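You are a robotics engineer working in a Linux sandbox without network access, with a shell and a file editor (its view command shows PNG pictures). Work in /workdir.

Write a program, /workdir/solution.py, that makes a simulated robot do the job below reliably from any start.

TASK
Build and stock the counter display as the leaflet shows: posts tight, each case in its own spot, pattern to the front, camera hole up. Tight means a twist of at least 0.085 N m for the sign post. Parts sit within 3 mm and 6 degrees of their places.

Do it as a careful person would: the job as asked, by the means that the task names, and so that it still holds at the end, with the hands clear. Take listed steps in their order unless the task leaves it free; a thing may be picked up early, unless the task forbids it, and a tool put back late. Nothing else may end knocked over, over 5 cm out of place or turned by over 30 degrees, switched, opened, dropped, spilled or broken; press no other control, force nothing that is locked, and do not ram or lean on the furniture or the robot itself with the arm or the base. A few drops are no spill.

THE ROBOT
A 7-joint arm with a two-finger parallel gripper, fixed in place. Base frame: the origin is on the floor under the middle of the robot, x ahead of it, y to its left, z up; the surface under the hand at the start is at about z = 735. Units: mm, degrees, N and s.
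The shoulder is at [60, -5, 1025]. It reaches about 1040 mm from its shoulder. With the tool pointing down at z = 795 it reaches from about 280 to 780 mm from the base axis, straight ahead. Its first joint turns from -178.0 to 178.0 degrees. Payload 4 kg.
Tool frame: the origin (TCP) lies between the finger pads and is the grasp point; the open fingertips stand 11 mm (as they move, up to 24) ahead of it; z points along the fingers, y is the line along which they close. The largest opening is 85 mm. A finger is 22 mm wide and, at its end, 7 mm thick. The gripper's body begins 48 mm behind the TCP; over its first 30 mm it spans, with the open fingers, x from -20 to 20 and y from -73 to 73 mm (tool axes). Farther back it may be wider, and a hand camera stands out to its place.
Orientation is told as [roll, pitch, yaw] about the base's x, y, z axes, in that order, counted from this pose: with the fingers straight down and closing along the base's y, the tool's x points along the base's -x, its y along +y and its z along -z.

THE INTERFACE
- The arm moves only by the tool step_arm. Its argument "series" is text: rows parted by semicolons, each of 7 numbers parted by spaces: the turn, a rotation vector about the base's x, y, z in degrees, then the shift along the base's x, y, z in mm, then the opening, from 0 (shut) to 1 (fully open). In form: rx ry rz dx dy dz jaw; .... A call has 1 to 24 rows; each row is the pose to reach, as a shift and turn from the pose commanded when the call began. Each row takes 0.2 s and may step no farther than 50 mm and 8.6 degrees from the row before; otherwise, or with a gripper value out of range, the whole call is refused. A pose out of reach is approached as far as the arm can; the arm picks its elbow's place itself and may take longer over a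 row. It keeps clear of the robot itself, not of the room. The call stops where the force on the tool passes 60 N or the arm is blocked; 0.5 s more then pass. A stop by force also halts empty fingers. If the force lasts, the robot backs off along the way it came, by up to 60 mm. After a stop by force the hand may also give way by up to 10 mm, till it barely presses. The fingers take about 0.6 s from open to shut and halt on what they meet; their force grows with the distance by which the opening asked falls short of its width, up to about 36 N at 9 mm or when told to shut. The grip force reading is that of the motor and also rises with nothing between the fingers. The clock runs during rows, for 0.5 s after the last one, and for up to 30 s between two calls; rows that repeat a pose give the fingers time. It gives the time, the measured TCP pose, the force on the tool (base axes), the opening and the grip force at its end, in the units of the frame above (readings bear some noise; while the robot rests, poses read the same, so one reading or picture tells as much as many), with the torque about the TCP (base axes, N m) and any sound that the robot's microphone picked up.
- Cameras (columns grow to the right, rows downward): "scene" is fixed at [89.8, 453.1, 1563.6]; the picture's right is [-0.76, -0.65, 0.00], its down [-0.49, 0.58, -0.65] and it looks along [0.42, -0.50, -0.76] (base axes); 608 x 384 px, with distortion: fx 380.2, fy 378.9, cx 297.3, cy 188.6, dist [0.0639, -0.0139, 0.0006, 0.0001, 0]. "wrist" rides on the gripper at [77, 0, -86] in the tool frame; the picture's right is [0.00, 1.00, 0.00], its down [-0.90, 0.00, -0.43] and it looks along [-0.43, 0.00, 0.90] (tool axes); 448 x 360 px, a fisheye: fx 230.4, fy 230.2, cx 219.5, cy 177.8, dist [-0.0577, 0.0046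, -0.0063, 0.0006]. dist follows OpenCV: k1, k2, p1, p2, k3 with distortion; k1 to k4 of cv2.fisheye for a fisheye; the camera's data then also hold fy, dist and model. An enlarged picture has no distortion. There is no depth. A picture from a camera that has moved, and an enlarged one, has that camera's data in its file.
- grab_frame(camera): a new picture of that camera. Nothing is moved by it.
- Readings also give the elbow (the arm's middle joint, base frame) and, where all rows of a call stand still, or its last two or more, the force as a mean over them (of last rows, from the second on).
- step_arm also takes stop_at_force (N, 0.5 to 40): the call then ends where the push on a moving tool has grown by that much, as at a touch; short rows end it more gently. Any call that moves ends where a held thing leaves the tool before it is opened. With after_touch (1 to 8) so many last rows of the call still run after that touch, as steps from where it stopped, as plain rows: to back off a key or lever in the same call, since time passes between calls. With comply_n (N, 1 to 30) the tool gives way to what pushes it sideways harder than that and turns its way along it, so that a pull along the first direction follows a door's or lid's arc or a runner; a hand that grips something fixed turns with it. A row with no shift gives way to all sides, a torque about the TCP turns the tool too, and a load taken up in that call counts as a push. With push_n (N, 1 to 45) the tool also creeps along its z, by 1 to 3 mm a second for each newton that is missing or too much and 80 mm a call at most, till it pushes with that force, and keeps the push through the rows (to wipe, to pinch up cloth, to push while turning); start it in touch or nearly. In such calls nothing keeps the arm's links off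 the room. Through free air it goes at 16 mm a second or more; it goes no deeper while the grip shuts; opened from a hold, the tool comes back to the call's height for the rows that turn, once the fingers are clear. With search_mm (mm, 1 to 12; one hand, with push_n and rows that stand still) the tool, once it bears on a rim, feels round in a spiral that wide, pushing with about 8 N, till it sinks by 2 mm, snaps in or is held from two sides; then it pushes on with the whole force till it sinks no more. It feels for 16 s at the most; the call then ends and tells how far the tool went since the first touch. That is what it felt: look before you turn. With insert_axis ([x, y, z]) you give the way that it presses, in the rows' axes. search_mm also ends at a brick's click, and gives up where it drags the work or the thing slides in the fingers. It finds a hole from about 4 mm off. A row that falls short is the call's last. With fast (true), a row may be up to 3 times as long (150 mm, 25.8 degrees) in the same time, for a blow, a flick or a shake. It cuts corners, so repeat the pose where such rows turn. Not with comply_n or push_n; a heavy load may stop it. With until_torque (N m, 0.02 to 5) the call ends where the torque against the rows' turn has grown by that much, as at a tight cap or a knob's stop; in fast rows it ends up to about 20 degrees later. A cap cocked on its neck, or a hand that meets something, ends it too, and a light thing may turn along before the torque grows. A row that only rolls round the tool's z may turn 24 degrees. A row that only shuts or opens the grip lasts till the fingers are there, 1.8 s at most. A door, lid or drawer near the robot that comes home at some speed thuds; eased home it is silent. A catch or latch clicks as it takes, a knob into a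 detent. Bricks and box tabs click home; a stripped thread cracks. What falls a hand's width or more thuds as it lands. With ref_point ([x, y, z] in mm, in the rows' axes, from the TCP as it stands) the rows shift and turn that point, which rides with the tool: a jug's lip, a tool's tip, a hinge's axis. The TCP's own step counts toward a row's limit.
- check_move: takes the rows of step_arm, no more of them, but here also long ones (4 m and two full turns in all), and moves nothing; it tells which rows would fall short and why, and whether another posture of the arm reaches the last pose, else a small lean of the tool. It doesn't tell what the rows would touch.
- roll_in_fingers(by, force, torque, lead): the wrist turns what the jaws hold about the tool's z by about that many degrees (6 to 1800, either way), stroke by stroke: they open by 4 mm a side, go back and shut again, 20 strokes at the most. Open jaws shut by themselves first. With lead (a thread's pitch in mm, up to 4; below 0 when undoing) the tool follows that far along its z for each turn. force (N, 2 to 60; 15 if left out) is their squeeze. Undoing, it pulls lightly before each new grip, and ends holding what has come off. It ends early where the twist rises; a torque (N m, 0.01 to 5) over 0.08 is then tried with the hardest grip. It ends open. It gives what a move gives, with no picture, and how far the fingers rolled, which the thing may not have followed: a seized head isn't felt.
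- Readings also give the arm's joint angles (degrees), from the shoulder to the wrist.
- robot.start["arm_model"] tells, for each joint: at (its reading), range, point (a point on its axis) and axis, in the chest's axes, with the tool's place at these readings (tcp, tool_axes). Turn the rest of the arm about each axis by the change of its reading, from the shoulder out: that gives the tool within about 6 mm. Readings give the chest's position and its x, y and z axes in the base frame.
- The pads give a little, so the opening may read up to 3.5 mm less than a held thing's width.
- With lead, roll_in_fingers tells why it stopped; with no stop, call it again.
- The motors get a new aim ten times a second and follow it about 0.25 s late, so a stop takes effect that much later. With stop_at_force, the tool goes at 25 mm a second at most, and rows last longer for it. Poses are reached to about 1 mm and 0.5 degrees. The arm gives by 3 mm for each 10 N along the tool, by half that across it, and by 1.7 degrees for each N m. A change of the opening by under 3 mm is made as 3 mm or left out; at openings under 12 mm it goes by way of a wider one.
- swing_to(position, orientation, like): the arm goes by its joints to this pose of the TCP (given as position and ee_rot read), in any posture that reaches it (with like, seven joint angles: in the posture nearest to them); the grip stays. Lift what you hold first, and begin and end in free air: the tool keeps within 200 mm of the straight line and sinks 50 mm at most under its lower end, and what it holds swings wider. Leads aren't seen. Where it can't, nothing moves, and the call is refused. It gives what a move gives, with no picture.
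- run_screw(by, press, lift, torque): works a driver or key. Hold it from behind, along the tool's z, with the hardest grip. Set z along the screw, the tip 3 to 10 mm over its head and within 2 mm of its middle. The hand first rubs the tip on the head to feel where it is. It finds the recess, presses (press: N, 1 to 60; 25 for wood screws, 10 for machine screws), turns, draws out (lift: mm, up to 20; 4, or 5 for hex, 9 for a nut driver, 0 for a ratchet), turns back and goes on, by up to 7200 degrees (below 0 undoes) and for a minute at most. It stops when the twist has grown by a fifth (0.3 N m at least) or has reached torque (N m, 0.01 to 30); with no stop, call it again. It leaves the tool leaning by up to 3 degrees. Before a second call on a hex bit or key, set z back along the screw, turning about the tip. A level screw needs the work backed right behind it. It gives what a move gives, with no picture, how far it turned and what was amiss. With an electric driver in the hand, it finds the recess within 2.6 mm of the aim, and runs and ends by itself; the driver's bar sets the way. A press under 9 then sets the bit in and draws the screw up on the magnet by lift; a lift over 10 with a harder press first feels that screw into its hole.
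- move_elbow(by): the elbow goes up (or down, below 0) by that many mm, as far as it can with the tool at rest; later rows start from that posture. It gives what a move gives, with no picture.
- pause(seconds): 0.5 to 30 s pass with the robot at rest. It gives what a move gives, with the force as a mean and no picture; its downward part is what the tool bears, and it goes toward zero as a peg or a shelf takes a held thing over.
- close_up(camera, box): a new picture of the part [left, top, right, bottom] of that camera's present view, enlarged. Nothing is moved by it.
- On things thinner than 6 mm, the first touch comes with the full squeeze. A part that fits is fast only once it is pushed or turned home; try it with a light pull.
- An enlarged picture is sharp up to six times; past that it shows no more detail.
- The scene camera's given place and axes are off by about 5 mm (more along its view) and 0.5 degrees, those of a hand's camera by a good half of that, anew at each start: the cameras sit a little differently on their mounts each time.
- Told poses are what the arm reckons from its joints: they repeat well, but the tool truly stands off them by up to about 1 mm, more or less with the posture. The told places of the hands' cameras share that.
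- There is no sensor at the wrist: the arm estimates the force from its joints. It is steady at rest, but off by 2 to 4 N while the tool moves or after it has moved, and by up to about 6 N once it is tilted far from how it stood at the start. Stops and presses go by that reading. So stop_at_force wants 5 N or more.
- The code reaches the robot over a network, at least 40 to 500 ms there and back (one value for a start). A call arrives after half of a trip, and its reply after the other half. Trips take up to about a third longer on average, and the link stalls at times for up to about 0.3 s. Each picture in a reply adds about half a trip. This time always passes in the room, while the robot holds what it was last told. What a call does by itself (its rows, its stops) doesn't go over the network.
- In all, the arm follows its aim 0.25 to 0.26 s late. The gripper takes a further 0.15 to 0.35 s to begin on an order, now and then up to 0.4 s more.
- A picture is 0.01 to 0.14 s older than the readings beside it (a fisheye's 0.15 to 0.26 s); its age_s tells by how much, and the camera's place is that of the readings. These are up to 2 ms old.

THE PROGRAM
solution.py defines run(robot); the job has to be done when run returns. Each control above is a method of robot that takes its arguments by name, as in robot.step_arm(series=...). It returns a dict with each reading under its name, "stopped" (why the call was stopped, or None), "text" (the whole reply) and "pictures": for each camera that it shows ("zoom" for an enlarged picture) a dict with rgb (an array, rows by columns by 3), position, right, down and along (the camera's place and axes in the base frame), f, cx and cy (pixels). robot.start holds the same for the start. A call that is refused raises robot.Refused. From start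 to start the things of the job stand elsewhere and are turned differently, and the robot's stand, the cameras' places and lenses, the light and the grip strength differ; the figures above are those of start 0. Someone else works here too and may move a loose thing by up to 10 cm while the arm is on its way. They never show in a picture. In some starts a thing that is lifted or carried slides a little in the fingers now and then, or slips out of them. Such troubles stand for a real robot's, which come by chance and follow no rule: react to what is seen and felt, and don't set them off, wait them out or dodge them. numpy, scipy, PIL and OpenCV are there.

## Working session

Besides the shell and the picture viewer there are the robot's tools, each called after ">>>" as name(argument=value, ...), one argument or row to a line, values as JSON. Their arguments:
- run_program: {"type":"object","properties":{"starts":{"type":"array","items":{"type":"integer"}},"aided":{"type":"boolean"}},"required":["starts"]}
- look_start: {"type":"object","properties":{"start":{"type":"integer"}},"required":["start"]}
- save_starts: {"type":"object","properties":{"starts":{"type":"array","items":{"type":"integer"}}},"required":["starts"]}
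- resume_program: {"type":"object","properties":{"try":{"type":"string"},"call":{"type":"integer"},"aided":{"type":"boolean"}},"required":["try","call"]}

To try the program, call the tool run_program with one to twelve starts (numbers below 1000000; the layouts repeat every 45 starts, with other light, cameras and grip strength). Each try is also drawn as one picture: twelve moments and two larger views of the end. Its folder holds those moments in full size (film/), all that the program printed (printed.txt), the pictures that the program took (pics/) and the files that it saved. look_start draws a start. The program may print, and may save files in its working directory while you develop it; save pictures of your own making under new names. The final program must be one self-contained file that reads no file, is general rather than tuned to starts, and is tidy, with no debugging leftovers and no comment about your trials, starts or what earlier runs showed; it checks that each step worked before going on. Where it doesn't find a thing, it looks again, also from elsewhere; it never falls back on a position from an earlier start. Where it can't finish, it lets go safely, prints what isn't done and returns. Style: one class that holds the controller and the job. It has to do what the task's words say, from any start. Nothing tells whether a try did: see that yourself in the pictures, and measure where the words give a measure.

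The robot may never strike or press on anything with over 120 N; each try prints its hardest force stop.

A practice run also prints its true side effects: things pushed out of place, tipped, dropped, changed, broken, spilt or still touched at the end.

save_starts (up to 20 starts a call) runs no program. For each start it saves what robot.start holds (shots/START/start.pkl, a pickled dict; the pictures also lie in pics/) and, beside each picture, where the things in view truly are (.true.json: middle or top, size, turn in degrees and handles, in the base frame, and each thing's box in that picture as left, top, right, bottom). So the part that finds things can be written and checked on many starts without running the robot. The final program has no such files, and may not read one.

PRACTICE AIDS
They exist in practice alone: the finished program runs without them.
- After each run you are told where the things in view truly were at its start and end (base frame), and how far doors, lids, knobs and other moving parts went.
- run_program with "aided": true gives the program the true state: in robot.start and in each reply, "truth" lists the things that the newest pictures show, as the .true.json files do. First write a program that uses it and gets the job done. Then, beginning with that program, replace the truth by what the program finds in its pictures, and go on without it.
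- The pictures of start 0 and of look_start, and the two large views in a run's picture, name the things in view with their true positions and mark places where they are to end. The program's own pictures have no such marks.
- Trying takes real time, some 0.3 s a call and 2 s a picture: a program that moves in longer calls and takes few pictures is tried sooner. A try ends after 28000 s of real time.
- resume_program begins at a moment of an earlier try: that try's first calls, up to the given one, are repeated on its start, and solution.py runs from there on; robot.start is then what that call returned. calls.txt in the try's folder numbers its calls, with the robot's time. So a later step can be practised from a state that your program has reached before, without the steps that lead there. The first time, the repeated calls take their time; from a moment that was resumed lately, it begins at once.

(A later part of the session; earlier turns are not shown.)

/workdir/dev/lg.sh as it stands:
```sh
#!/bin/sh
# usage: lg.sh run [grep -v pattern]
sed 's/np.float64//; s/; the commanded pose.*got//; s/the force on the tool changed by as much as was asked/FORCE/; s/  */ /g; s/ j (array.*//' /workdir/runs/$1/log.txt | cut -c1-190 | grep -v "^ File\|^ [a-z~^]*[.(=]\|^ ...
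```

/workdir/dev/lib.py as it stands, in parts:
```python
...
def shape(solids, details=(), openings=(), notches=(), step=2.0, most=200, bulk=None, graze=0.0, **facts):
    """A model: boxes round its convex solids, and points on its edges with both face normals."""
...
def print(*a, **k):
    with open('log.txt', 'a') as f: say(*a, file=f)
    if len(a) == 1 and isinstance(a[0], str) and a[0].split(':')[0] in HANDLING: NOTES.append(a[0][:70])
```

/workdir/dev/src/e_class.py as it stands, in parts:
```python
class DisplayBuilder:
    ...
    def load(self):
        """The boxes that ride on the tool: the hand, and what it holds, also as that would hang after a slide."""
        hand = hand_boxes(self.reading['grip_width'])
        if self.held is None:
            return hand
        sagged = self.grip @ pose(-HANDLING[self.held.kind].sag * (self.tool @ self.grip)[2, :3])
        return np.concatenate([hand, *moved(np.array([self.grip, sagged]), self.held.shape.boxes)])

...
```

```bash
cd /workdir/dev; awk '$1<=75' ../runs/045_start53/moves.txt | grep -v None | sed 's/, / /g' | cut -c1-175 | awk 'NR<4 || NR>24' | head -40; ./lg.sh 045_start53 | sed -n '/step 1 post/,/step 2 riser/p' | head -60 | cut -c1-170
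```

```text
1 step_arm 1.3 [-12.6 376.1 1064.1] [0.2 -0.1 0.0] [1.0 -1.0 -0.8] 85.1 [92.0 10.7 -10.8 91.5 2.2 77.9 77.0] -0.000 -0.000 -0.000 0.000 0.000 66.200 1.000 5
2 step_arm 2.3 [-12.8 375.9 1065.1] [0.2 -0.1 -0.5] [1.2 -1.3 -1.0] 85.1 [92.1 10.7 -10.7 91.3 2.1 78.1 76.5] -0.098 0.222 -79.048 -7.096 36.350 55.900 1.000 18
3 step_arm 3.1 [-12.8 375.9 1065.0] [0.2 -0.1 -0.5] [1.3 -1.3 -1.0] 85.1 [92.1 10.7 -10.7 91.3 2.1 78.1 76.5] 0.000 0.000 0.000 -4.761 24.542 0.000 1.000 6
25 step_arm 22.8 [-13.7 376.4 1064.9] [0.2 -0.1 -0.5] [1.4 -0.7 -0.8] 85.1 [92.2 10.7 -10.8 91.2 2.2 78.1 76.3] -0.151 0.172 -43.548 -228.079 -84.291 55.100 1.000 11
26 step_arm 23.6 [-13.7 376.4 1064.9] [0.2 -0.1 -0.5] [1.4 -0.7 -0.8] 85.1 [92.2 10.7 -10.8 91.2 2.2 78.1 76.3] 0.000 0.000 0.000 -4.811 24.533 0.000 1.000 6
27 move_elbow 24.6 [-13.7 376.4 1064.9] [0.2 -0.1 -0.5] [1.3 -0.8 -0.8] 85.1 [92.2 10.7 -10.8 91.2 2.2 78.1 76.3]  1
28 step_arm 25.4 [-13.7 376.4 1064.9] [0.2 -0.1 -0.5] [1.3 -0.8 -0.8] 85.1 [92.2 10.7 -10.8 91.2 2.2 78.1 76.3] -0.151 0.172 -43.548 -228.079 -84.291 55.100 1.000 11
29 step_arm 26.2 [-13.6 376.4 1064.9] [0.2 -0.1 -0.5] [1.3 -0.6 -0.8] 85.1 [92.2 10.7 -10.8 91.2 2.2 78.1 76.3] 0.000 0.000 0.000 -4.811 24.533 0.000 1.000 6
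30 move_elbow 27.1 [-13.6 376.4 1064.9] [0.2 -0.1 -0.5] [1.4 -0.7 -0.7] 85.1 [92.2 10.7 -10.8 91.2 2.2 78.1 76.3]  1
31 step_arm 27.9 [-13.7 376.4 1064.9] [0.2 -0.1 -0.5] [1.4 -0.7 -0.7] 85.1 [92.2 10.7 -10.8 91.2 2.2 78.1 76.3] 0.000 0.000 0.000 0.000 0.000 55.100 1.000 5
32 step_arm 29.8 [40.1 377.7 1077.8] [0.1 0.1 -25.4] [-2.7 -0.8 -1.6] 85.1 [102.9 9.1 12.2 90.8 -2.0 80.2 64.1] -0.016 0.195 -56.774 122.475 3.623 27.550 1.000 14
33 step_arm 31.6 [38.8 402.8 1076.9] [0.1 0.0 -25.3] [-1.7 0.4 -1.0] 85.1 [102.1 12.5 11.8 86.6 -2.6 81.0 64.6] -0.000 0.000 0.000 -1.322 24.965 0.000 1.000 6
34 move_elbow 32.5 [38.7 402.8 1077.1] [0.1 0.0 -25.3] [-1.8 0.3 -0.9] 85.1 [102.1 12.5 11.8 86.6 -2.6 81.0 64.6]  1
35 step_arm 34.7 [98.9 397.2 1090.5] [0.1 -0.1 -53.4] [-3.3 -0.5 -1.2] 85.1 [105.6 12.2 27.3 85.5 -5.4 83.6 48.3] -0.038 0.104 -88.748 192.550 -19.154 42.900 1.000 20
36 step_arm 35.5 [98.6 397.3 1090.4] [0.2 -0.2 -53.3] [-3.4 -0.4 -1.2] 85.1 [105.7 12.2 27.2 85.5 -5.4 83.6 48.3] -0.000 -0.000 -0.000 2.431 24.882 0.000 1.000 6
37 move_elbow 36.4 [98.6 397.3 1090.5] [0.2 -0.2 -53.3] [-3.4 -0.4 -1.2] 85.1 [105.7 12.2 27.2 85.5 -5.4 83.6 48.3]  1
38 step_arm 37.4 [100.0 397.1 1090.5] [0.2 -0.2 -53.8] [-2.6 0.3 -0.3] 85.1 [105.5 12.2 27.3 85.5 -5.4 83.6 48.0] 0.185 0.232 -60.748 132.650 -13.654 29.500 1.000 15
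39 step_arm 38.3 [100.4 398.1 1090.9] [0.2 -0.2 -53.8] [-2.3 0.3 -0.9] 85.1 [105.4 12.4 27.3 85.3 -5.4 83.7 48.1] -0.000 -0.000 0.000 2.500 24.875 0.000 1.000 6
40 move_elbow 39.2 [100.4 398.0 1090.8] [0.2 -0.2 -53.8] [-2.3 0.2 -1.0] 85.1 [105.4 12.4 27.3 85.3 -5.4 83.7 48.1]  1
41 step_arm 40.0 [100.4 398.0 1090.8] [0.2 -0.2 -53.8] [-2.3 0.2 -1.0] 85.1 [105.4 12.4 27.3 85.3 -5.4 83.7 48.1] -0.000 -0.000 0.000 0.000 0.000 29.200 1.000 4
42 step_arm 40.8 [100.4 398.0 1090.8] [0.2 -0.2 -53.8] [-2.4 0.2 -1.1] 85.1 [105.4 12.4 27.3 85.3 -5.4 83.7 48.1] -0.000 -0.000 0.000 0.000 0.000 20.230 1.000 3
43 step_arm 41.7 [100.4 398.0 1090.8] [0.2 -0.2 -53.8] [-2.3 0.2 -1.0] 85.1 [105.4 12.4 27.3 85.3 -5.4 83.7 48.1] -0.000 -0.000 0.000 0.000 0.000 20.230 1.000 3
44 step_arm 42.6 [100.4 398.0 1090.8] [0.2 -0.2 -53.8] [-2.3 0.2 -1.0] 85.1 [105.4 12.4 27.3 85.3 -5.4 83.7 48.1] -0.000 -0.000 0.000 0.000 0.000 20.230 1.000 3
45 step_arm 43.5 [100.4 398.0 1090.8] [0.2 -0.2 -53.8] [-2.4 0.3 -1.0] 85.1 [105.4 12.4 27.3 85.3 -5.4 83.7 48.1] -0.000 -0.000 0.000 0.000 0.000 20.230 1.000 3
46 step_arm 44.5 [100.4 398.0 1090.8] [0.2 -0.2 -53.8] [-2.4 0.2 -1.1] 85.1 [105.4 12.4 27.3 85.3 -5.4 83.7 48.1] -0.000 -0.000 0.000 0.000 0.000 20.230 1.000 3
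47 step_arm 45.4 [100.4 398.0 1090.8] [0.2 -0.2 -53.8] [-2.3 0.3 -0.9] 85.1 [105.4 12.4 27.3 85.3 -5.4 83.7 48.1] -0.000 -0.000 0.000 0.000 0.000 20.230 1.000 3
48 swing_to 48.8 [105.7 448.2 1111.0] [0.1 -0.1 -95.9] [-2.9 -1.0 -1.7] 85.1 [83.0 19.0 -1.6 71.5 0.7 89.6 -0.5]  1
49 step_arm 55.2 [-143.1 240.9 1115.8] [0.1 -0.1 -48.9] [-0.4 -0.7 0.1] 85.1 [67.2 35.3 -108.9 92.0 33.6 99.2 -42.9] 0.020 0.155 86.852 -460.374 -382.051 9.000 1.000 22
50 step_arm 57.0 [-159.1 260.9 1115.8] [0.0 -0.1 -49.0] [-1.1 -1.5 0.5] 85.1 [71.8 35.9 -104.1 88.3 35.1 99.6 -41.3] -0.000 0.000 -0.000 -16.123 19.106 0.000 1.000 6
51 move_elbow 58.1 [-159.0 260.8 1115.8] [0.0 0.0 -49.0] [-0.7 -1.7 0.6] 85.1 [70.9 34.1 -102.3 88.4 33.6 98.3 -39.2]  1
52 step_arm 60.6 [-279.0 141.5 1118.1] [0.1 0.2 -24.4] [0.1 0.8 0.2] 85.1 [107.7 44.8 -109.3 84.1 44.5 107.6 -51.7] 0.000 0.000 39.952 -195.674 -194.651 4.200 1.000 12
53 step_arm 61.6 [-280.4 142.7 1118.2] [0.0 0.3 -24.4] [-0.6 0.7 -0.2] 85.1 [107.8 44.8 -109.1 83.8 44.6 107.6 -51.5] -0.000 0.000 -0.000 -23.074 9.622 0.000 1.000 6
54 move_elbow 62.6 [-280.3 142.7 1118.3] [0.0 0.3 -24.4] [-0.7 0.7 -0.2] 85.1 [107.8 44.8 -109.1 83.8 44.6 107.6 -51.5]  1
55 step_arm 63.4 [-280.3 142.7 1118.3] [0.0 0.3 -24.4] [-0.6 0.7 0.0] 85.1 [107.8 44.8 -109.1 83.8 44.6 107.6 -51.5] -0.087 -0.288 15.352 -74.374 -76.551 1.700 1.000 6
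56 step_arm 64.4 [-282.5 143.3 1118.3] [0.0 0.3 -24.4] [0.0 -0.4 0.1] 85.1 [108.1 44.9 -108.8 83.5 44.7 107.6 -51.3] 0.000 -0.000 -0.000 -23.058 9.660 0.000 1.000 6
57 move_elbow 65.3 [-282.4 143.3 1118.3] [0.0 0.3 -24.4] [-0.1 -0.4 0.1] 85.1 [108.1 44.9 -108.8 83.5 44.7 107.6 -51.3]  1
58 step_arm 70.2 [-199.6 151.8 1118.8] [-0.4 -0.1 -38.9] [-0.9 -1.1 0.1] 85.1 [98.6 51.5 -126.5 93.7 43.9 114.8 -75.3] -0.279 -0.022 -62.323 351.345 36.408 0.850 1.000 15
59 step_arm 72.1 [-221.3 164.7 1119.2] [-0.3 -0.1 -38.9] [-0.4 -0.8 -1.4] 85.1 [98.5 49.0 -120.2 90.0 44.6 112.1 -68.5] -0.000 0.000 0.000 -21.587 12.610 0.000 1.000 6
60 move_elbow 73.0 [-221.3 164.6 1119.1] [-0.3 -0.1 -38.9] [-0.3 -0.8 -1.4] 85.1 [98.5 49.0 -120.3 90.1 44.6 112.1 -68.5]  1
61 step_arm 74.4 [-168.3 168.5 1118.3] [-0.3 -0.2 -48.1] [-2.7 1.2 -0.3] 85.1 [93.6 53.4 -130.7 95.9 43.0 117.1 -83.8] 0.057 -0.265 -55.073 320.795 25.758 0.450 1.000 14
=== step 1 post None install
 [131] fit#94 tray 0.99 d=[ 0.82 0.34 -0.06 0. -0. -0.09] -> [621.01 209.45 756.5 0. -0. -45.21]
 [132] fit#95 post 0.80 d=[-0.66 -1.07 0.04 0.27 -0.25 -0. ] -> [648.27 265.62 756.54 0.16 -0.34 -45.21]
 take post None hold [ -2.56 0. 224.5 -0. -6. 180. ] cost 1.9 tool [645.02 267.38 981.03 -4.24 -4.6 134.77]
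 sank, left -0.5 F [-2.0, -0.4, 2.0]
 taken width 14.1 force [-0.9, -1.1, -2.4] [30.6, 48.7, 11.6, 36.1, -3.2, 93.0, -68.7]
 [143] fit#96 post 0.52 d=[-0.49 -0.02 -2.88 0.31 -0.01 0.03] -> [513.07 400.18 805.14 0.27 0.55 74.32]
 [144] fit#97 plinth 0.94 d=[-0.61 -0.4 -0.29 0.01 -0. 0.05] -> [404.95 412.29 758.56 0.01 -0. -45.54]
 NOTE slid [ 3.4 -0.4 -21.1 0.7 1.8 0. ]
 [146] fit#98 post 0.85 d=[-0.13 0.29 -0.16 0.02 0. 0.05] -> [515.76 400.97 802.26 -0.11 -0.09 74.63]
 [147] fit#99 plinth 0.87 d=[ 0.17 -0.07 -0.39 0.01 -0. -0.02] -> [405.02 412.12 758.46 0.01 -0. -45.56]
 lined up post end [ 0. 0. 0.4 0. 0. 120. ] grip [ -5.68 0.73 245.24 -0.76 -4.19 -179.96] [34.0, 40.1, -15.3, 49.5, 8.6, 87.2, 29.1]
 [149] fit#100 post 0.83 d=[-0.14 0.04 0.19 0.03 0.02 0.01] -> [516.08 401.23 776.36 -0.07 -0.09 74.62]
 [150] fit#101 plinth 0.91 d=[-0.32 0.17 -0.26 0. -0. -0.07] -> [404.91 412.47 758.6 0. -0. -45.63]
 [156] step_arm stopped: stopped in row 12: FORCE [513.2, 398.1, 1014.4] [0.4, 1.6, -0.7]
 NOTE caught 10
 sank, left 10.0 F [0.4, 1.6, -0.7]
 [159] fit#102 post 0.85 d=[ 0.4 -0.13 -0.57 -0.26 0.05 -0.03] -> [516.23 401.37 802.75 -0.39 -0.12 74.33]
 [160] fit#103 plinth 0.87 d=[ 0.65 -0.86 -0.43 0. -0. -0.34] -> [404.76 411.41 758.42 0. -0. -45.97]
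 lined up post end [ 0. 0. 0.4 0. 0. 120. ] grip [ -5.91 0.61 244.85 -0.53 -4.13 -179.97] [34.3, 40.3, -15.2, 49.1, 8.6, 87.6, 28.8]
 [162] fit#104 post 0.77 d=[-0.39 -0.14 0.46 -0.11 -0. -0.03] -> [514.6 398.2 776.36 -0.07 0.12 74.39]
 [163] fit#105 plinth 0.92 d=[ 0.49 -0.01 -0.18 0.01 -0. -0.03] -> [405.09 411.05 758.67 0. -0. -45.99]
 [166] step_arm stopped: stopped in row 10: FORCE [514.3, 395.6, 1014.7] [-1.8, 3.1, 1.1]
 NOTE caught 10
 sank, left 10.3 F [-1.8, 3.1, 1.1]
 [169] fit#106 post 0.80 d=[ 0.36 0.09 -0.25 -0.7 0.04 -0.03] -> [518.38 398.95 803.26 -0.72 -0.43 74.06]
 [170] fit#107 plinth 0.88 d=[ 0.38 0.75 -0.38 0. -0. -0.25] -> [405.89 411.3 758.47 0. -0. -46.24]
 lined up post end [ 0. 0. 0.4 0. 0. 120. ] grip [ -5.88 0.48 245.06 0.28 -4.09 180. ] [33.8, 40.3, -15.2, 49.0, 8.3, 87.9, 28.8]
 [172] fit#108 post 0.79 d=[-0.28 0.04 0.3 -0.02 0.01 0. ] -> [517.32 398.55 775.72 -0.31 -0.13 73.59]
 [173] fit#109 plinth 0.91 d=[ 0.32 0.24 0.03 0. -0. -0.09] -> [406.29 411.23 758.88 0. -0. -46.33]
 [179] step_arm stopped: stopped in row 9: FORCE [516.0, 395.1, 1014.5] [0.5, 2.9, 0.7]
 NOTE caught 10
 sank, left 9.8 F [0.5, 2.9, 0.7]
 [182] fit#110 post 0.82 d=[ 0.2 -0.01 -0.32 -0.47 0.04 -0.04] -> [518.77 397.74 803.57 -0.6 -0.39 73.6 ]
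 [183] fit#111 plinth 0.86 d=[ 0.76 1.23 -0.27 0. -0. -0.48] -> [407.71 411.53 758.58 0. -0. -46.81]
 lined up post end [ 0. 0. 0.4 0. 0. 120. ] grip [ -5.79 0.45 245.05 0.77 -4.04 179.98] [33.6, 40.6, -15.2, 48.3, 7.9, 88.6, 28.7]
 [185] fit#112 post 0.86 d=[-0.22 -0.06 0.21 -0.08 0.02 -0.02] -> [518.56 397.74 776.14 -0.25 -0.29 73.64]
 [186] fit#113 plinth 0.90 d=[-0.03 -0.08 0.04 0. -0. -0.14] -> [407.63 411.5 758.89 0. -0. -46.95]
 [192] step_arm stopped: stopped in row 8: FORCE [515.9, 391.0, 1022.7] [-0.5, -0.5, 0.2]
post: a move was stopped: stopped in row 8: FORCE
=== step 1 post None install
 [195] fit#114 post 0.57 d=[-0.42 -0.23 1.03 0.45 -0.02 -0. ] -> [515.26 399.27 802.3 0.61 0.24 73.11]
 [196] fit#115 plinth 0.86 d=[-0.34 -0.15 -0.4 0. -0. 0.05] -> [407.29 411.65 758.45 0. -0. -46.91]
 lined up post end [ 0. 0. 0.4 0. 0. 120. ] grip [ -5.15 0.23 246.52 0.05 -4.51 179.9 ] [33.0, 41.1, -15.4, 47.5, 7.2, 89.2, 28.7]
 [198] fit#116 post 0.89 d=[-0.09 -0.02 0.1 -0.04 0.01 -0.01] -> [518.13 397.94 776.68 -0.16 -0.12 73.19]
 [199] fit#117 plinth 0.90 d=[ 0.39 0.45 -0.14 0. 0. -0.05] -> [407.88 411.67 758.71 0. -0. -46.95]
 [204] step_arm stopped: stopped in row 14: FORCE [516.4, 395.0, 1014.2] [-1.1, -0.9, -0.9]
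 sank, left 8.5 F [-1.1, -0.9, -0.9]
 [207] fit#118 post 0.94 d=[-0.43 0.17 0.48 -0.09 -0.02 0.02] -> [519.34 397.2 802.17 -0.34 -0.22 72.96]
 [208] fit#119 plinth 0.86 d=[ 0.61 -0.19 -0.5 0. -0. -0.14] -> [408.16 411.1 758.35 0. -0. -47.09]
 lined up post end [ 0. 0. 0.4 0. 0. 120. ] grip [ -4.67 0.36 247.13 0.17 -4.52 179.92] [33.4, 40.4, -15.1, 48.7, 7.8, 87.9, 28.2]
 [210] fit#120 post 0.76 d=[-0.12 -0.01 0.16 -0.06 0.01 -0. ] -> [517.04 396.52 776.19 0.07 0.2 73. ]
 [211] fit#121 plinth 0.89 d=[ 0.41 0.62 0. 0. -0. -0.12] -> [408.89 411.23 758.85 0. -0. -47.22]
 [219] step_arm stopped: stopped in row 11: FORCE [517.8, 393.7, 1014.6] [2.2, 1.2, 1.4]
 sank, left 8.0 F [2.2, 1.2, 1.4]
 let go at [ 84.63 71.98 8.44 0.03 0.08 119.91] F [2.2, 1.2, 1.4]
 [225] rolled 720.0 0.0
 [226] rolled 685.0 0.1
 [226] roll_in_fingers stopped: the twist at the wrist rose to the torque asked for [518.6, 396.1, 984.4] [-0.8, 1.0, -1.2]
 [230] fit#122 plinth 0.97 d=[ 0.89 1.5 -0.72 0. -0.01 -0.27] -> [410.6 411.6 758.13 -0. -0.01 -47.48]
```

View /workdir/runs/045_start53/film.png

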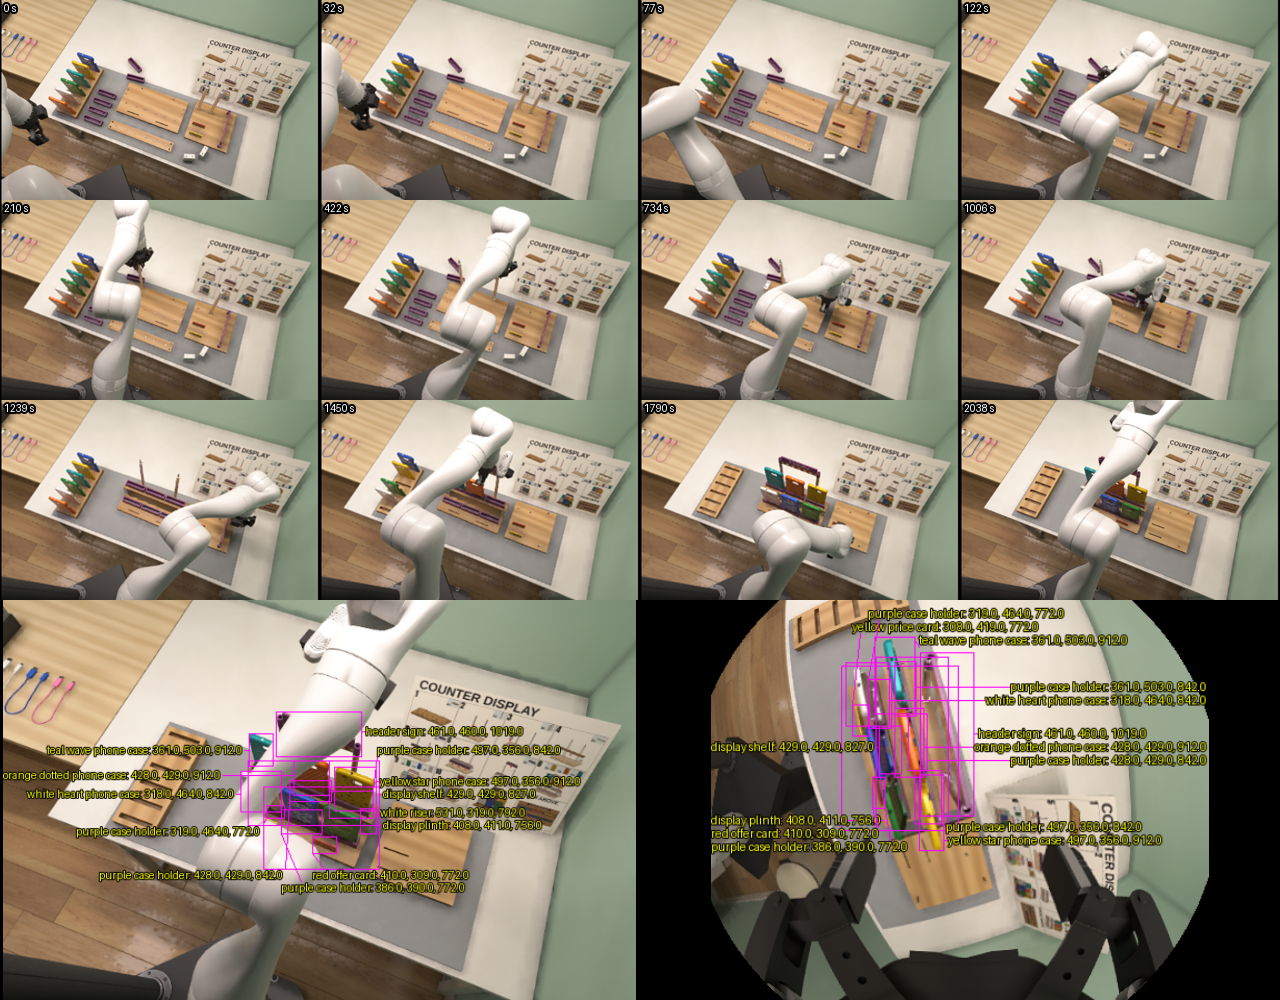

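```bash
cd /workdir/dev; for r in ../runs/045_start* ../runs/040_start55 ../runs/040_start47 ../runs/039_start*; do python - <<EOF
import json,glob
d=json.load(open('$r/pics/000_scene.json')); w=json.load(open('$r/pics/000_wrist.json')); print('$r'[8:],[round(x) for x in d['position']],[round(x) for x in w['position']])
EOF
done; grep -n "blocked" ../runs/045_start53/log.txt | cut -c1-330; awk '$1>=636 && $1<=662' ../runs/045_start53/moves.txt | grep -v None | sed 's/, / /g' | cut -c1-175
```

```text
045_start45 [45, 663, 1247] [216, 236, 1226]
045_start46 [-394, 464, 1496] [303, 265, 1179]
045_start48 [0, 426, 1442] [303, 259, 1189]
045_start53 [256, -7, 1825] [-89, 376, 1140]
045_start59 [-230, 300, 1552] [299, 29, 1220]
045_start61 [-241, 302, 1578] [126, 395, 1126]
045_start63 [-1281, 542, 2235] [258, 316, 1153]
045_start64 [-296, 340, 1540] [228, 220, 1209]
040_start55 [-311, 464, 1407] [306, 322, 1212]
040_start47 [-288, 382, 1524] [286, 103, 1232]
039_start0 [90, 453, 1564] [365, 200, 1135]
039_start2 [438, -197, 1676] [97, 426, 1171]
481:   [637] step_arm stopped: stopped in row 13: the arm was blocked (arm near the robot's body); the commanded pose is now the measured one [82.5, 528.6, 985.3] [-1.0, 0.0, -0.4]
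482:case: the way was stopped: stopped in row 13: the arm was blocked (arm near the robot's body); the commanded pose is now the measured one
636 step_arm 1386.6 [184.6 530.3 1005.8] [-1.8 1.0 -137.2] [-0.2 -1.2 -2.1] 84.7 [79.0 32.6 5.5 69.2 -4.1 76.6 -30.8] -2.642 1.548 -88.295 -149.874 -2.551 -30.109 1.000 20
637 step_arm 1389.7 [82.5 528.6 985.3] [-1.7 0.2 162.5] [-1.0 0.0 -0.4] 84.7 [98.2 31.7 17.8 75.6 -9.1 72.4 -97.9] 0.370 0.927 -88.343 -149.874 -2.551 -30.109 1.000 20
638 step_arm 1390.7 [83.1 528.7 985.5] [-1.7 0.2 162.6] [-0.9 -0.3 -0.3] 85.1 [98.1 31.7 17.8 75.6 -9.1 72.4 -97.8] 0.000 0.000 0.000 0.000 0.000 0.000 1.000 2
639 step_arm 1393.3 [82.9 528.3 1007.8] [-1.8 0.2 162.6] [-1.0 -1.1 -2.1] 85.1 [98.1 30.8 17.9 72.9 -8.8 75.9 -98.1] 0.000 -0.000 0.000 0.000 0.000 22.000 1.000 10
640 step_arm 1395.1 [82.6 529.0 1032.3] [-1.7 0.2 162.6] [2.0 -1.6 -3.3] 84.7 [97.8 30.2 17.9 69.3 -8.5 80.1 -98.5] 0.000 -0.000 -0.000 0.000 0.000 25.000 1.000 6
641 step_arm 1396.1 [82.6 528.9 1032.2] [-1.7 0.2 162.6] [2.1 -1.6 -3.2] 84.7 [97.8 30.2 17.9 69.3 -8.5 80.1 -98.5] 0.000 0.000 0.000 0.000 0.000 0.000 1.000 2
642 step_arm 1398.7 [35.1 527.4 975.4] [-2.0 0.1 134.6] [-0.8 1.2 -1.3] 85.1 [98.6 31.9 8.8 76.3 -3.4 70.8 -135.5] 0.362 0.013 -27.907 -47.948 -1.402 -56.718 1.000 8
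645 step_arm 1401.2 [35.2 527.4 975.6] [-2.0 0.1 134.6] [-0.7 1.3 -1.3] 24.3 [98.6 31.8 8.8 76.3 -3.4 70.8 -135.5] 0.000 0.000 0.000 0.000 0.000 0.000 0.287 2
646 step_arm 1403.0 [37.6 527.7 945.6] [-2.2 0.0 134.9] [-0.7 -0.6 0.9] 24.3 [98.4 33.2 8.6 79.9 -3.4 65.7 -135.0] 0.154 -0.018 0.310 2.323 0.813 -30.000 0.287 6
647 step_arm 1404.4 [37.6 528.6 934.9] [-2.2 0.0 134.9] [-2.2 -0.5 -1.3] 24.3 [98.4 33.9 8.6 80.7 -3.5 64.2 -134.9] -0.058 0.053 0.010 -0.077 0.513 -10.374 0.287 4
648 step_arm 1406.6 [37.4 528.0 927.2] [-2.2 0.0 134.9] [-2.2 -0.8 -1.6] 24.3 [98.4 34.3 8.5 81.6 -3.6 63.0 -134.9] 0.000 0.000 0.000 -0.077 -0.387 -7.674 0.287 8
649 step_arm 1409.4 [37.8 529.0 899.9] [-2.2 0.0 134.9] [-1.2 -0.5 -1.5] 24.3 [98.2 36.1 8.3 83.7 -3.8 59.0 -134.7] 0.000 0.000 0.000 0.857 0.945 -27.955 0.287 11
650 step_arm 1410.9 [37.7 529.0 900.0] [-2.2 0.0 135.0] [-1.1 -0.4 -1.3] 11.8 [98.2 36.1 8.3 83.7 -3.9 59.0 -134.6] 0.000 0.000 0.000 0.000 0.000 0.000 0.000 2
651 step_arm 1415.3 [38.4 529.1 950.2] [-2.2 0.0 134.9] [-1.0 -1.1 -2.4] 11.8 [98.3 33.1 8.7 79.1 -3.4 66.6 -134.9] -0.000 0.000 -0.000 0.000 0.000 50.000 0.000 19
652 step_arm 1416.8 [38.2 528.8 974.6] [-2.2 0.0 134.9] [-0.4 1.3 -1.0] 11.8 [98.3 31.9 8.8 76.5 -3.2 70.4 -135.0] -0.000 -0.000 0.000 0.000 0.000 25.000 0.000 4
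653 step_arm 1420.3 [202.6 420.5 1008.5] [-4.3 -2.2 133.8] [-0.1 2.2 -3.3] 11.8 [79.8 17.0 11.5 93.8 -3.9 64.8 -113.7] 2.941 0.134 -1.317 164.741 -108.577 33.626 0.000 14
654 step_arm 1423.7 [367.6 312.0 1041.6] [-6.0 -4.6 132.6] [0.8 -1.6 -2.0] 11.8 [55.6 14.1 17.6 92.0 -9.8 69.1 -83.2] 2.939 0.202 -1.311 164.741 -108.577 33.626 0.000 14
655 step_arm 1425.7 [424.5 368.6 1041.5] [-5.9 -4.5 132.1] [-1.4 -0.3 -1.3] 11.8 [54.9 25.1 19.7 76.4 -13.7 74.5 -82.3] -0.072 -0.090 -0.184 56.287 56.575 0.251 0.000 7
659 step_arm 1428.8 [447.0 385.8 1010.0] [-6.1 -4.6 133.7] [0.0 -0.5 0.6] 11.8 [53.1 30.0 18.7 74.5 -15.2 71.8 -79.6] -0.131 -0.050 1.376 23.425 17.641 -32.075 0.000 8
```

```bash
cd /workdir/dev; cat > t43.py <<'EOF'
from off import *
import re
seen={}
for d in sorted(glob.glob('/workdir/runs/0[34]*_start*')):
    k=int(d.split('start')[1])
    try:
        l=[x for x in open(d+'/log.txt') if x.startswith('mount')][0]
        w=json.load(open(d+'/pics/000_wrist.json'))['position']
    except Exception as e: continue
    p=[float(x) for x in l.split('plinth')[1].strip(' []\n').split()]
    J=[[float(x) for x in m.split(',')] for m in re.findall(r'\[([^\[\]]*,[^\[\]]*,[^\[\]]*,[^\[\]]*,[^\[\]]*,[^\[\]]*,[^\[\]]*)\]',open(d+'/moves.txt').read())]
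    J=np.array(J)
    seen[k]='%d: pl(%d,%d) b%d yaw%d | j1 start %d, range %d..%d'%(k,p[0],p[1],np.degrees(np.arctan2(p[1],p[0]-60)),p[5],J[0,0],J[:,0].min(),J[:,0].max())
for k in sorted(seen): print(seen[k])
EOF
python t43.py
```

```text
0: pl(475,-95) b-12 yaw-89 | j1 start 1, range -105..51
1: pl(370,378) b50 yaw-45 | j1 start 88, range 26..96
2: pl(438,375) b44 yaw-44 | j1 start 75, range -51..104
3: pl(483,-169) b-21 yaw-90 | j1 start 17, range -42..30
4: pl(443,315) b39 yaw-32 | j1 start 77, range -25..99
5: pl(367,374) b50 yaw-45 | j1 start 16, range 16..83
6: pl(469,357) b41 yaw-44 | j1 start 26, range 10..70
7: pl(475,-144) b-19 yaw-89 | j1 start -46, range -47..17
8: pl(402,410) b50 yaw-45 | j1 start 31, range 20..94
9: pl(481,45) b6 yaw-90 | j1 start 48, range -69..76
10: pl(473,339) b39 yaw-44 | j1 start 86, range -22..98
12: pl(332,410) b56 yaw-45 | j1 start 35, range 15..100
13: pl(475,-94) b-12 yaw-90 | j1 start -6, range -75..49
14: pl(477,280) b33 yaw-45 | j1 start -112, range -112..90
15: pl(425,-145) b-21 yaw-89 | j1 start 3, range -64..53
16: pl(437,314) b39 yaw-45 | j1 start -16, range -27..101
17: pl(474,-95) b-12 yaw-90 | j1 start 35, range -78..51
18: pl(441,382) b45 yaw-45 | j1 start 51, range -53..96
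45: pl(474,-94) b-12 yaw-90 | j1 start 46, range -96..53
46: pl(371,376) b50 yaw-45 | j1 start 29, range -7..93
47: pl(437,374) b44 yaw-45 | j1 start 20, range 3..98
48: pl(482,-169) b-21 yaw-90 | j1 start 28, range -74..41
53: pl(404,410) b50 yaw-45 | j1 start 92, range 15..108
55: pl(473,339) b39 yaw-44 | j1 start 51, range -2..95
59: pl(479,279) b33 yaw-45 | j1 start 3, range 0..93
61: pl(439,314) b39 yaw-45 | j1 start 68, range -6..96
63: pl(441,382) b45 yaw-45 | j1 start 49, range 4..107
64: pl(402,338) b44 yaw-44 | j1 start 40, range -5..96
```

```bash
cd /workdir/runs; for r in 045_* 040_* 039_* 038_*; do awk '/=== step [01] post None install/{p=1} /=== step [2-9]/{p=0} p&&/lined up/{l=1} p&&l&&/sank, left/{printf "%s ",$3; l=0}' $r/log.txt; echo -n "| "; done; echo; cd /workdir/dev; ./lg.sh 045_start46 | sed -n '/step 2 riser white track/,/did not close/p' | tail -12 | cut -c1-170; ls ../runs/045_start46/ov | awk -F_ '$1>=115 && $1<=156' | tr '\n' ' '
```

```text
3.4 4.0 | 4.7 4.0 | 4.2 3.9 | 4.6 10.0 10.3 9.8 8.5 8.0 | 5.0 12.6 4.7 | 4.7 4.4 | 4.0 4.0 | 3.1 3.3 | 4.0 3.7 | 5.0 3.9 | 4.7 12.0 4.7 | 5.1 12.0 4.8 | 4.7 4.9 | 15.1 -0.3 1.6 | 3.7 3.7 | 3.5 3.2 | | | 3.6 11.2 3.7 | 4.3 3.5 | 3.2 3.7 | 4.1 4.6 | 3.9 3.4 | 4.7 3.2 | 
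 [136] fit#132 riser 0.95 d=[ 0.03 -0.03 0.08 0.01 0.01 0. ] -> [500.16 93.48 751.08 -68.76 -70.65 70.73]
 [136] fit#133 riser 0.96 d=[-0.03 0.02 0.06 -0.01 -0.01 0. ] -> [500.18 93.48 751.07 70.09 -68.21 -67.65]
 [136] fit#134 riser 0.96 d=[-0.05 0.09 0.08 -0.13 -0.08 0.02] -> [500.19 93.48 751.07 70.09 -68.21 -67.64]
 [136] fit#135 riser 0.95 d=[ 0.06 -0.1 0.09 0.14 0.08 0.02] -> [500.17 93.48 751.07 -68.76 -70.65 70.73]
 [136] fit#136 riser 0.93 d=[ 0.07 0.06 -0.19 0.03 -0.04 0.02] -> [440.11 91.55 750.77 68. 70.54 70.63]
 [136] fit#137 riser 0.94 d=[-0.04 -0.03 -0.08 -0.02 0.02 0.01] -> [440.22 91.52 750.74 -70.1 67.56 -68.22]
 [136] fit#138 riser 0.96 d=[-0. 0. 0.01 -0. -0. 0. ] -> [500.17 93.48 751.07 70.09 -68.21 -67.65]
 take riser white hold [ 0. 23.2 60.6 -45.2 0. 90. ] cost 229.4 parks tool [440.22 99.11 773.1 -20.97 -43.71 -6.42]
 NOTE cost 229 parks
 sank, left -0.1 F [1.1, 0.1, -0.8]
 [144] step_arm stopped: stopped in row 2: the held thing left the tool; the commanded pose is now the measured one [439.8, 99.1, 773.5] [-1.2, 0.5, 1.2]
riser: the fingers did not close on the part
123_109_riser0.jpg 123_109_riser1.jpg 123_110_riser0.jpg 123_110_riser1.jpg 123_111_riser0.jpg 123_111_riser1.jpg 123_112_riser0.jpg 123_112_riser1.jpg 123_113_riser0.jpg 123_113_riser1.jpg 123_114_riser0.jpg 123_114_riser1.jpg 123_115_riser0.jpg 123_115_riser1.jpg 123_116_riser0.jpg 123_116_riser1.jpg 123_117_riser0.jpg 123_117_riser1.jpg 123_118_riser0.jpg 123_118_riser1.jpg 123_119_riser0.jpg 123_119_riser1.jpg 123_120_riser0.jpg 123_120_riser1.jpg 125_121_plinth0.jpg 126_122_post0.jpg 128_123_plinth0.jpg 129_124_post0.jpg 135_125_riser0.jpg 136_126_riser0.jpg 136_126_riser1.jpg 136_127_riser0.jpg 136_127_riser1.jpg 136_128_riser0.jpg 136_128_riser1.jpg 136_129_riser0.jpg 136_129_riser1.jpg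 136_130_riser0.jpg 136_130_riser1.jpg 136_131_riser0.jpg 136_131_riser1.jpg 136_132_riser0.jpg 136_132_riser1.jpg 136_133_riser0.jpg 136_133_riser1.jpg 136_134_riser0.jpg 136_134_riser1.jpg 136_135_riser0.jpg 136_135_riser1.jpg 136_136_riser0.jpg 136_136_riser1.jpg 136_137_riser0.jpg 136_137_riser1.jpg 136_138_riser0.jpg 136_138_riser1.jpg 152_139_riser0.jpg 153_140_riser0.jpg 153_140_riser1.jpg 153_141_riser0.jpg 153_141_riser1.jpg 153_142_riser0.jpg 153_142_riser1.jpg 153_143_riser0.jpg 153_143_riser1.jpg 153_144_riser0.jpg 153_144_riser1.jpg 153_145_riser0.jpg 153_145_riser1.jpg 153_146_riser0.jpg 153_146_riser1.jpg 153_147_riser0.jpg 153_147_riser1.jpg 153_148_riser0.jpg 153_148_riser1.jpg 153_149_riser0.jpg 153_149_riser1.jpg 153_150_riser0.jpg 153_150_riser1.jpg 153_151_riser0.jpg 153_151_riser1.jpg 153_152_riser0.jpg 153_152_riser1.jpg 
```

```bash
cd /workdir/runs; ls 045_start53/ov | grep "^14[3-9].*post" ; python - <<'EOF'
import cv2,numpy as np,glob
fs=['045_start53/ov/146_98_post0.jpg','045_start46/ov/136_138_riser0.jpg']
ims=[cv2.imread(f) for f in fs]; h=760
cv2.imwrite('/workdir/tmp/m.png',np.hstack([cv2.resize(i,(int(i.shape[1]*h/i.shape[0]),h)) for i in ims]))
EOF
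```

```text
143_96_post0.jpg
146_98_post0.jpg
149_100_post0.jpg
149_100_post1.jpg
```

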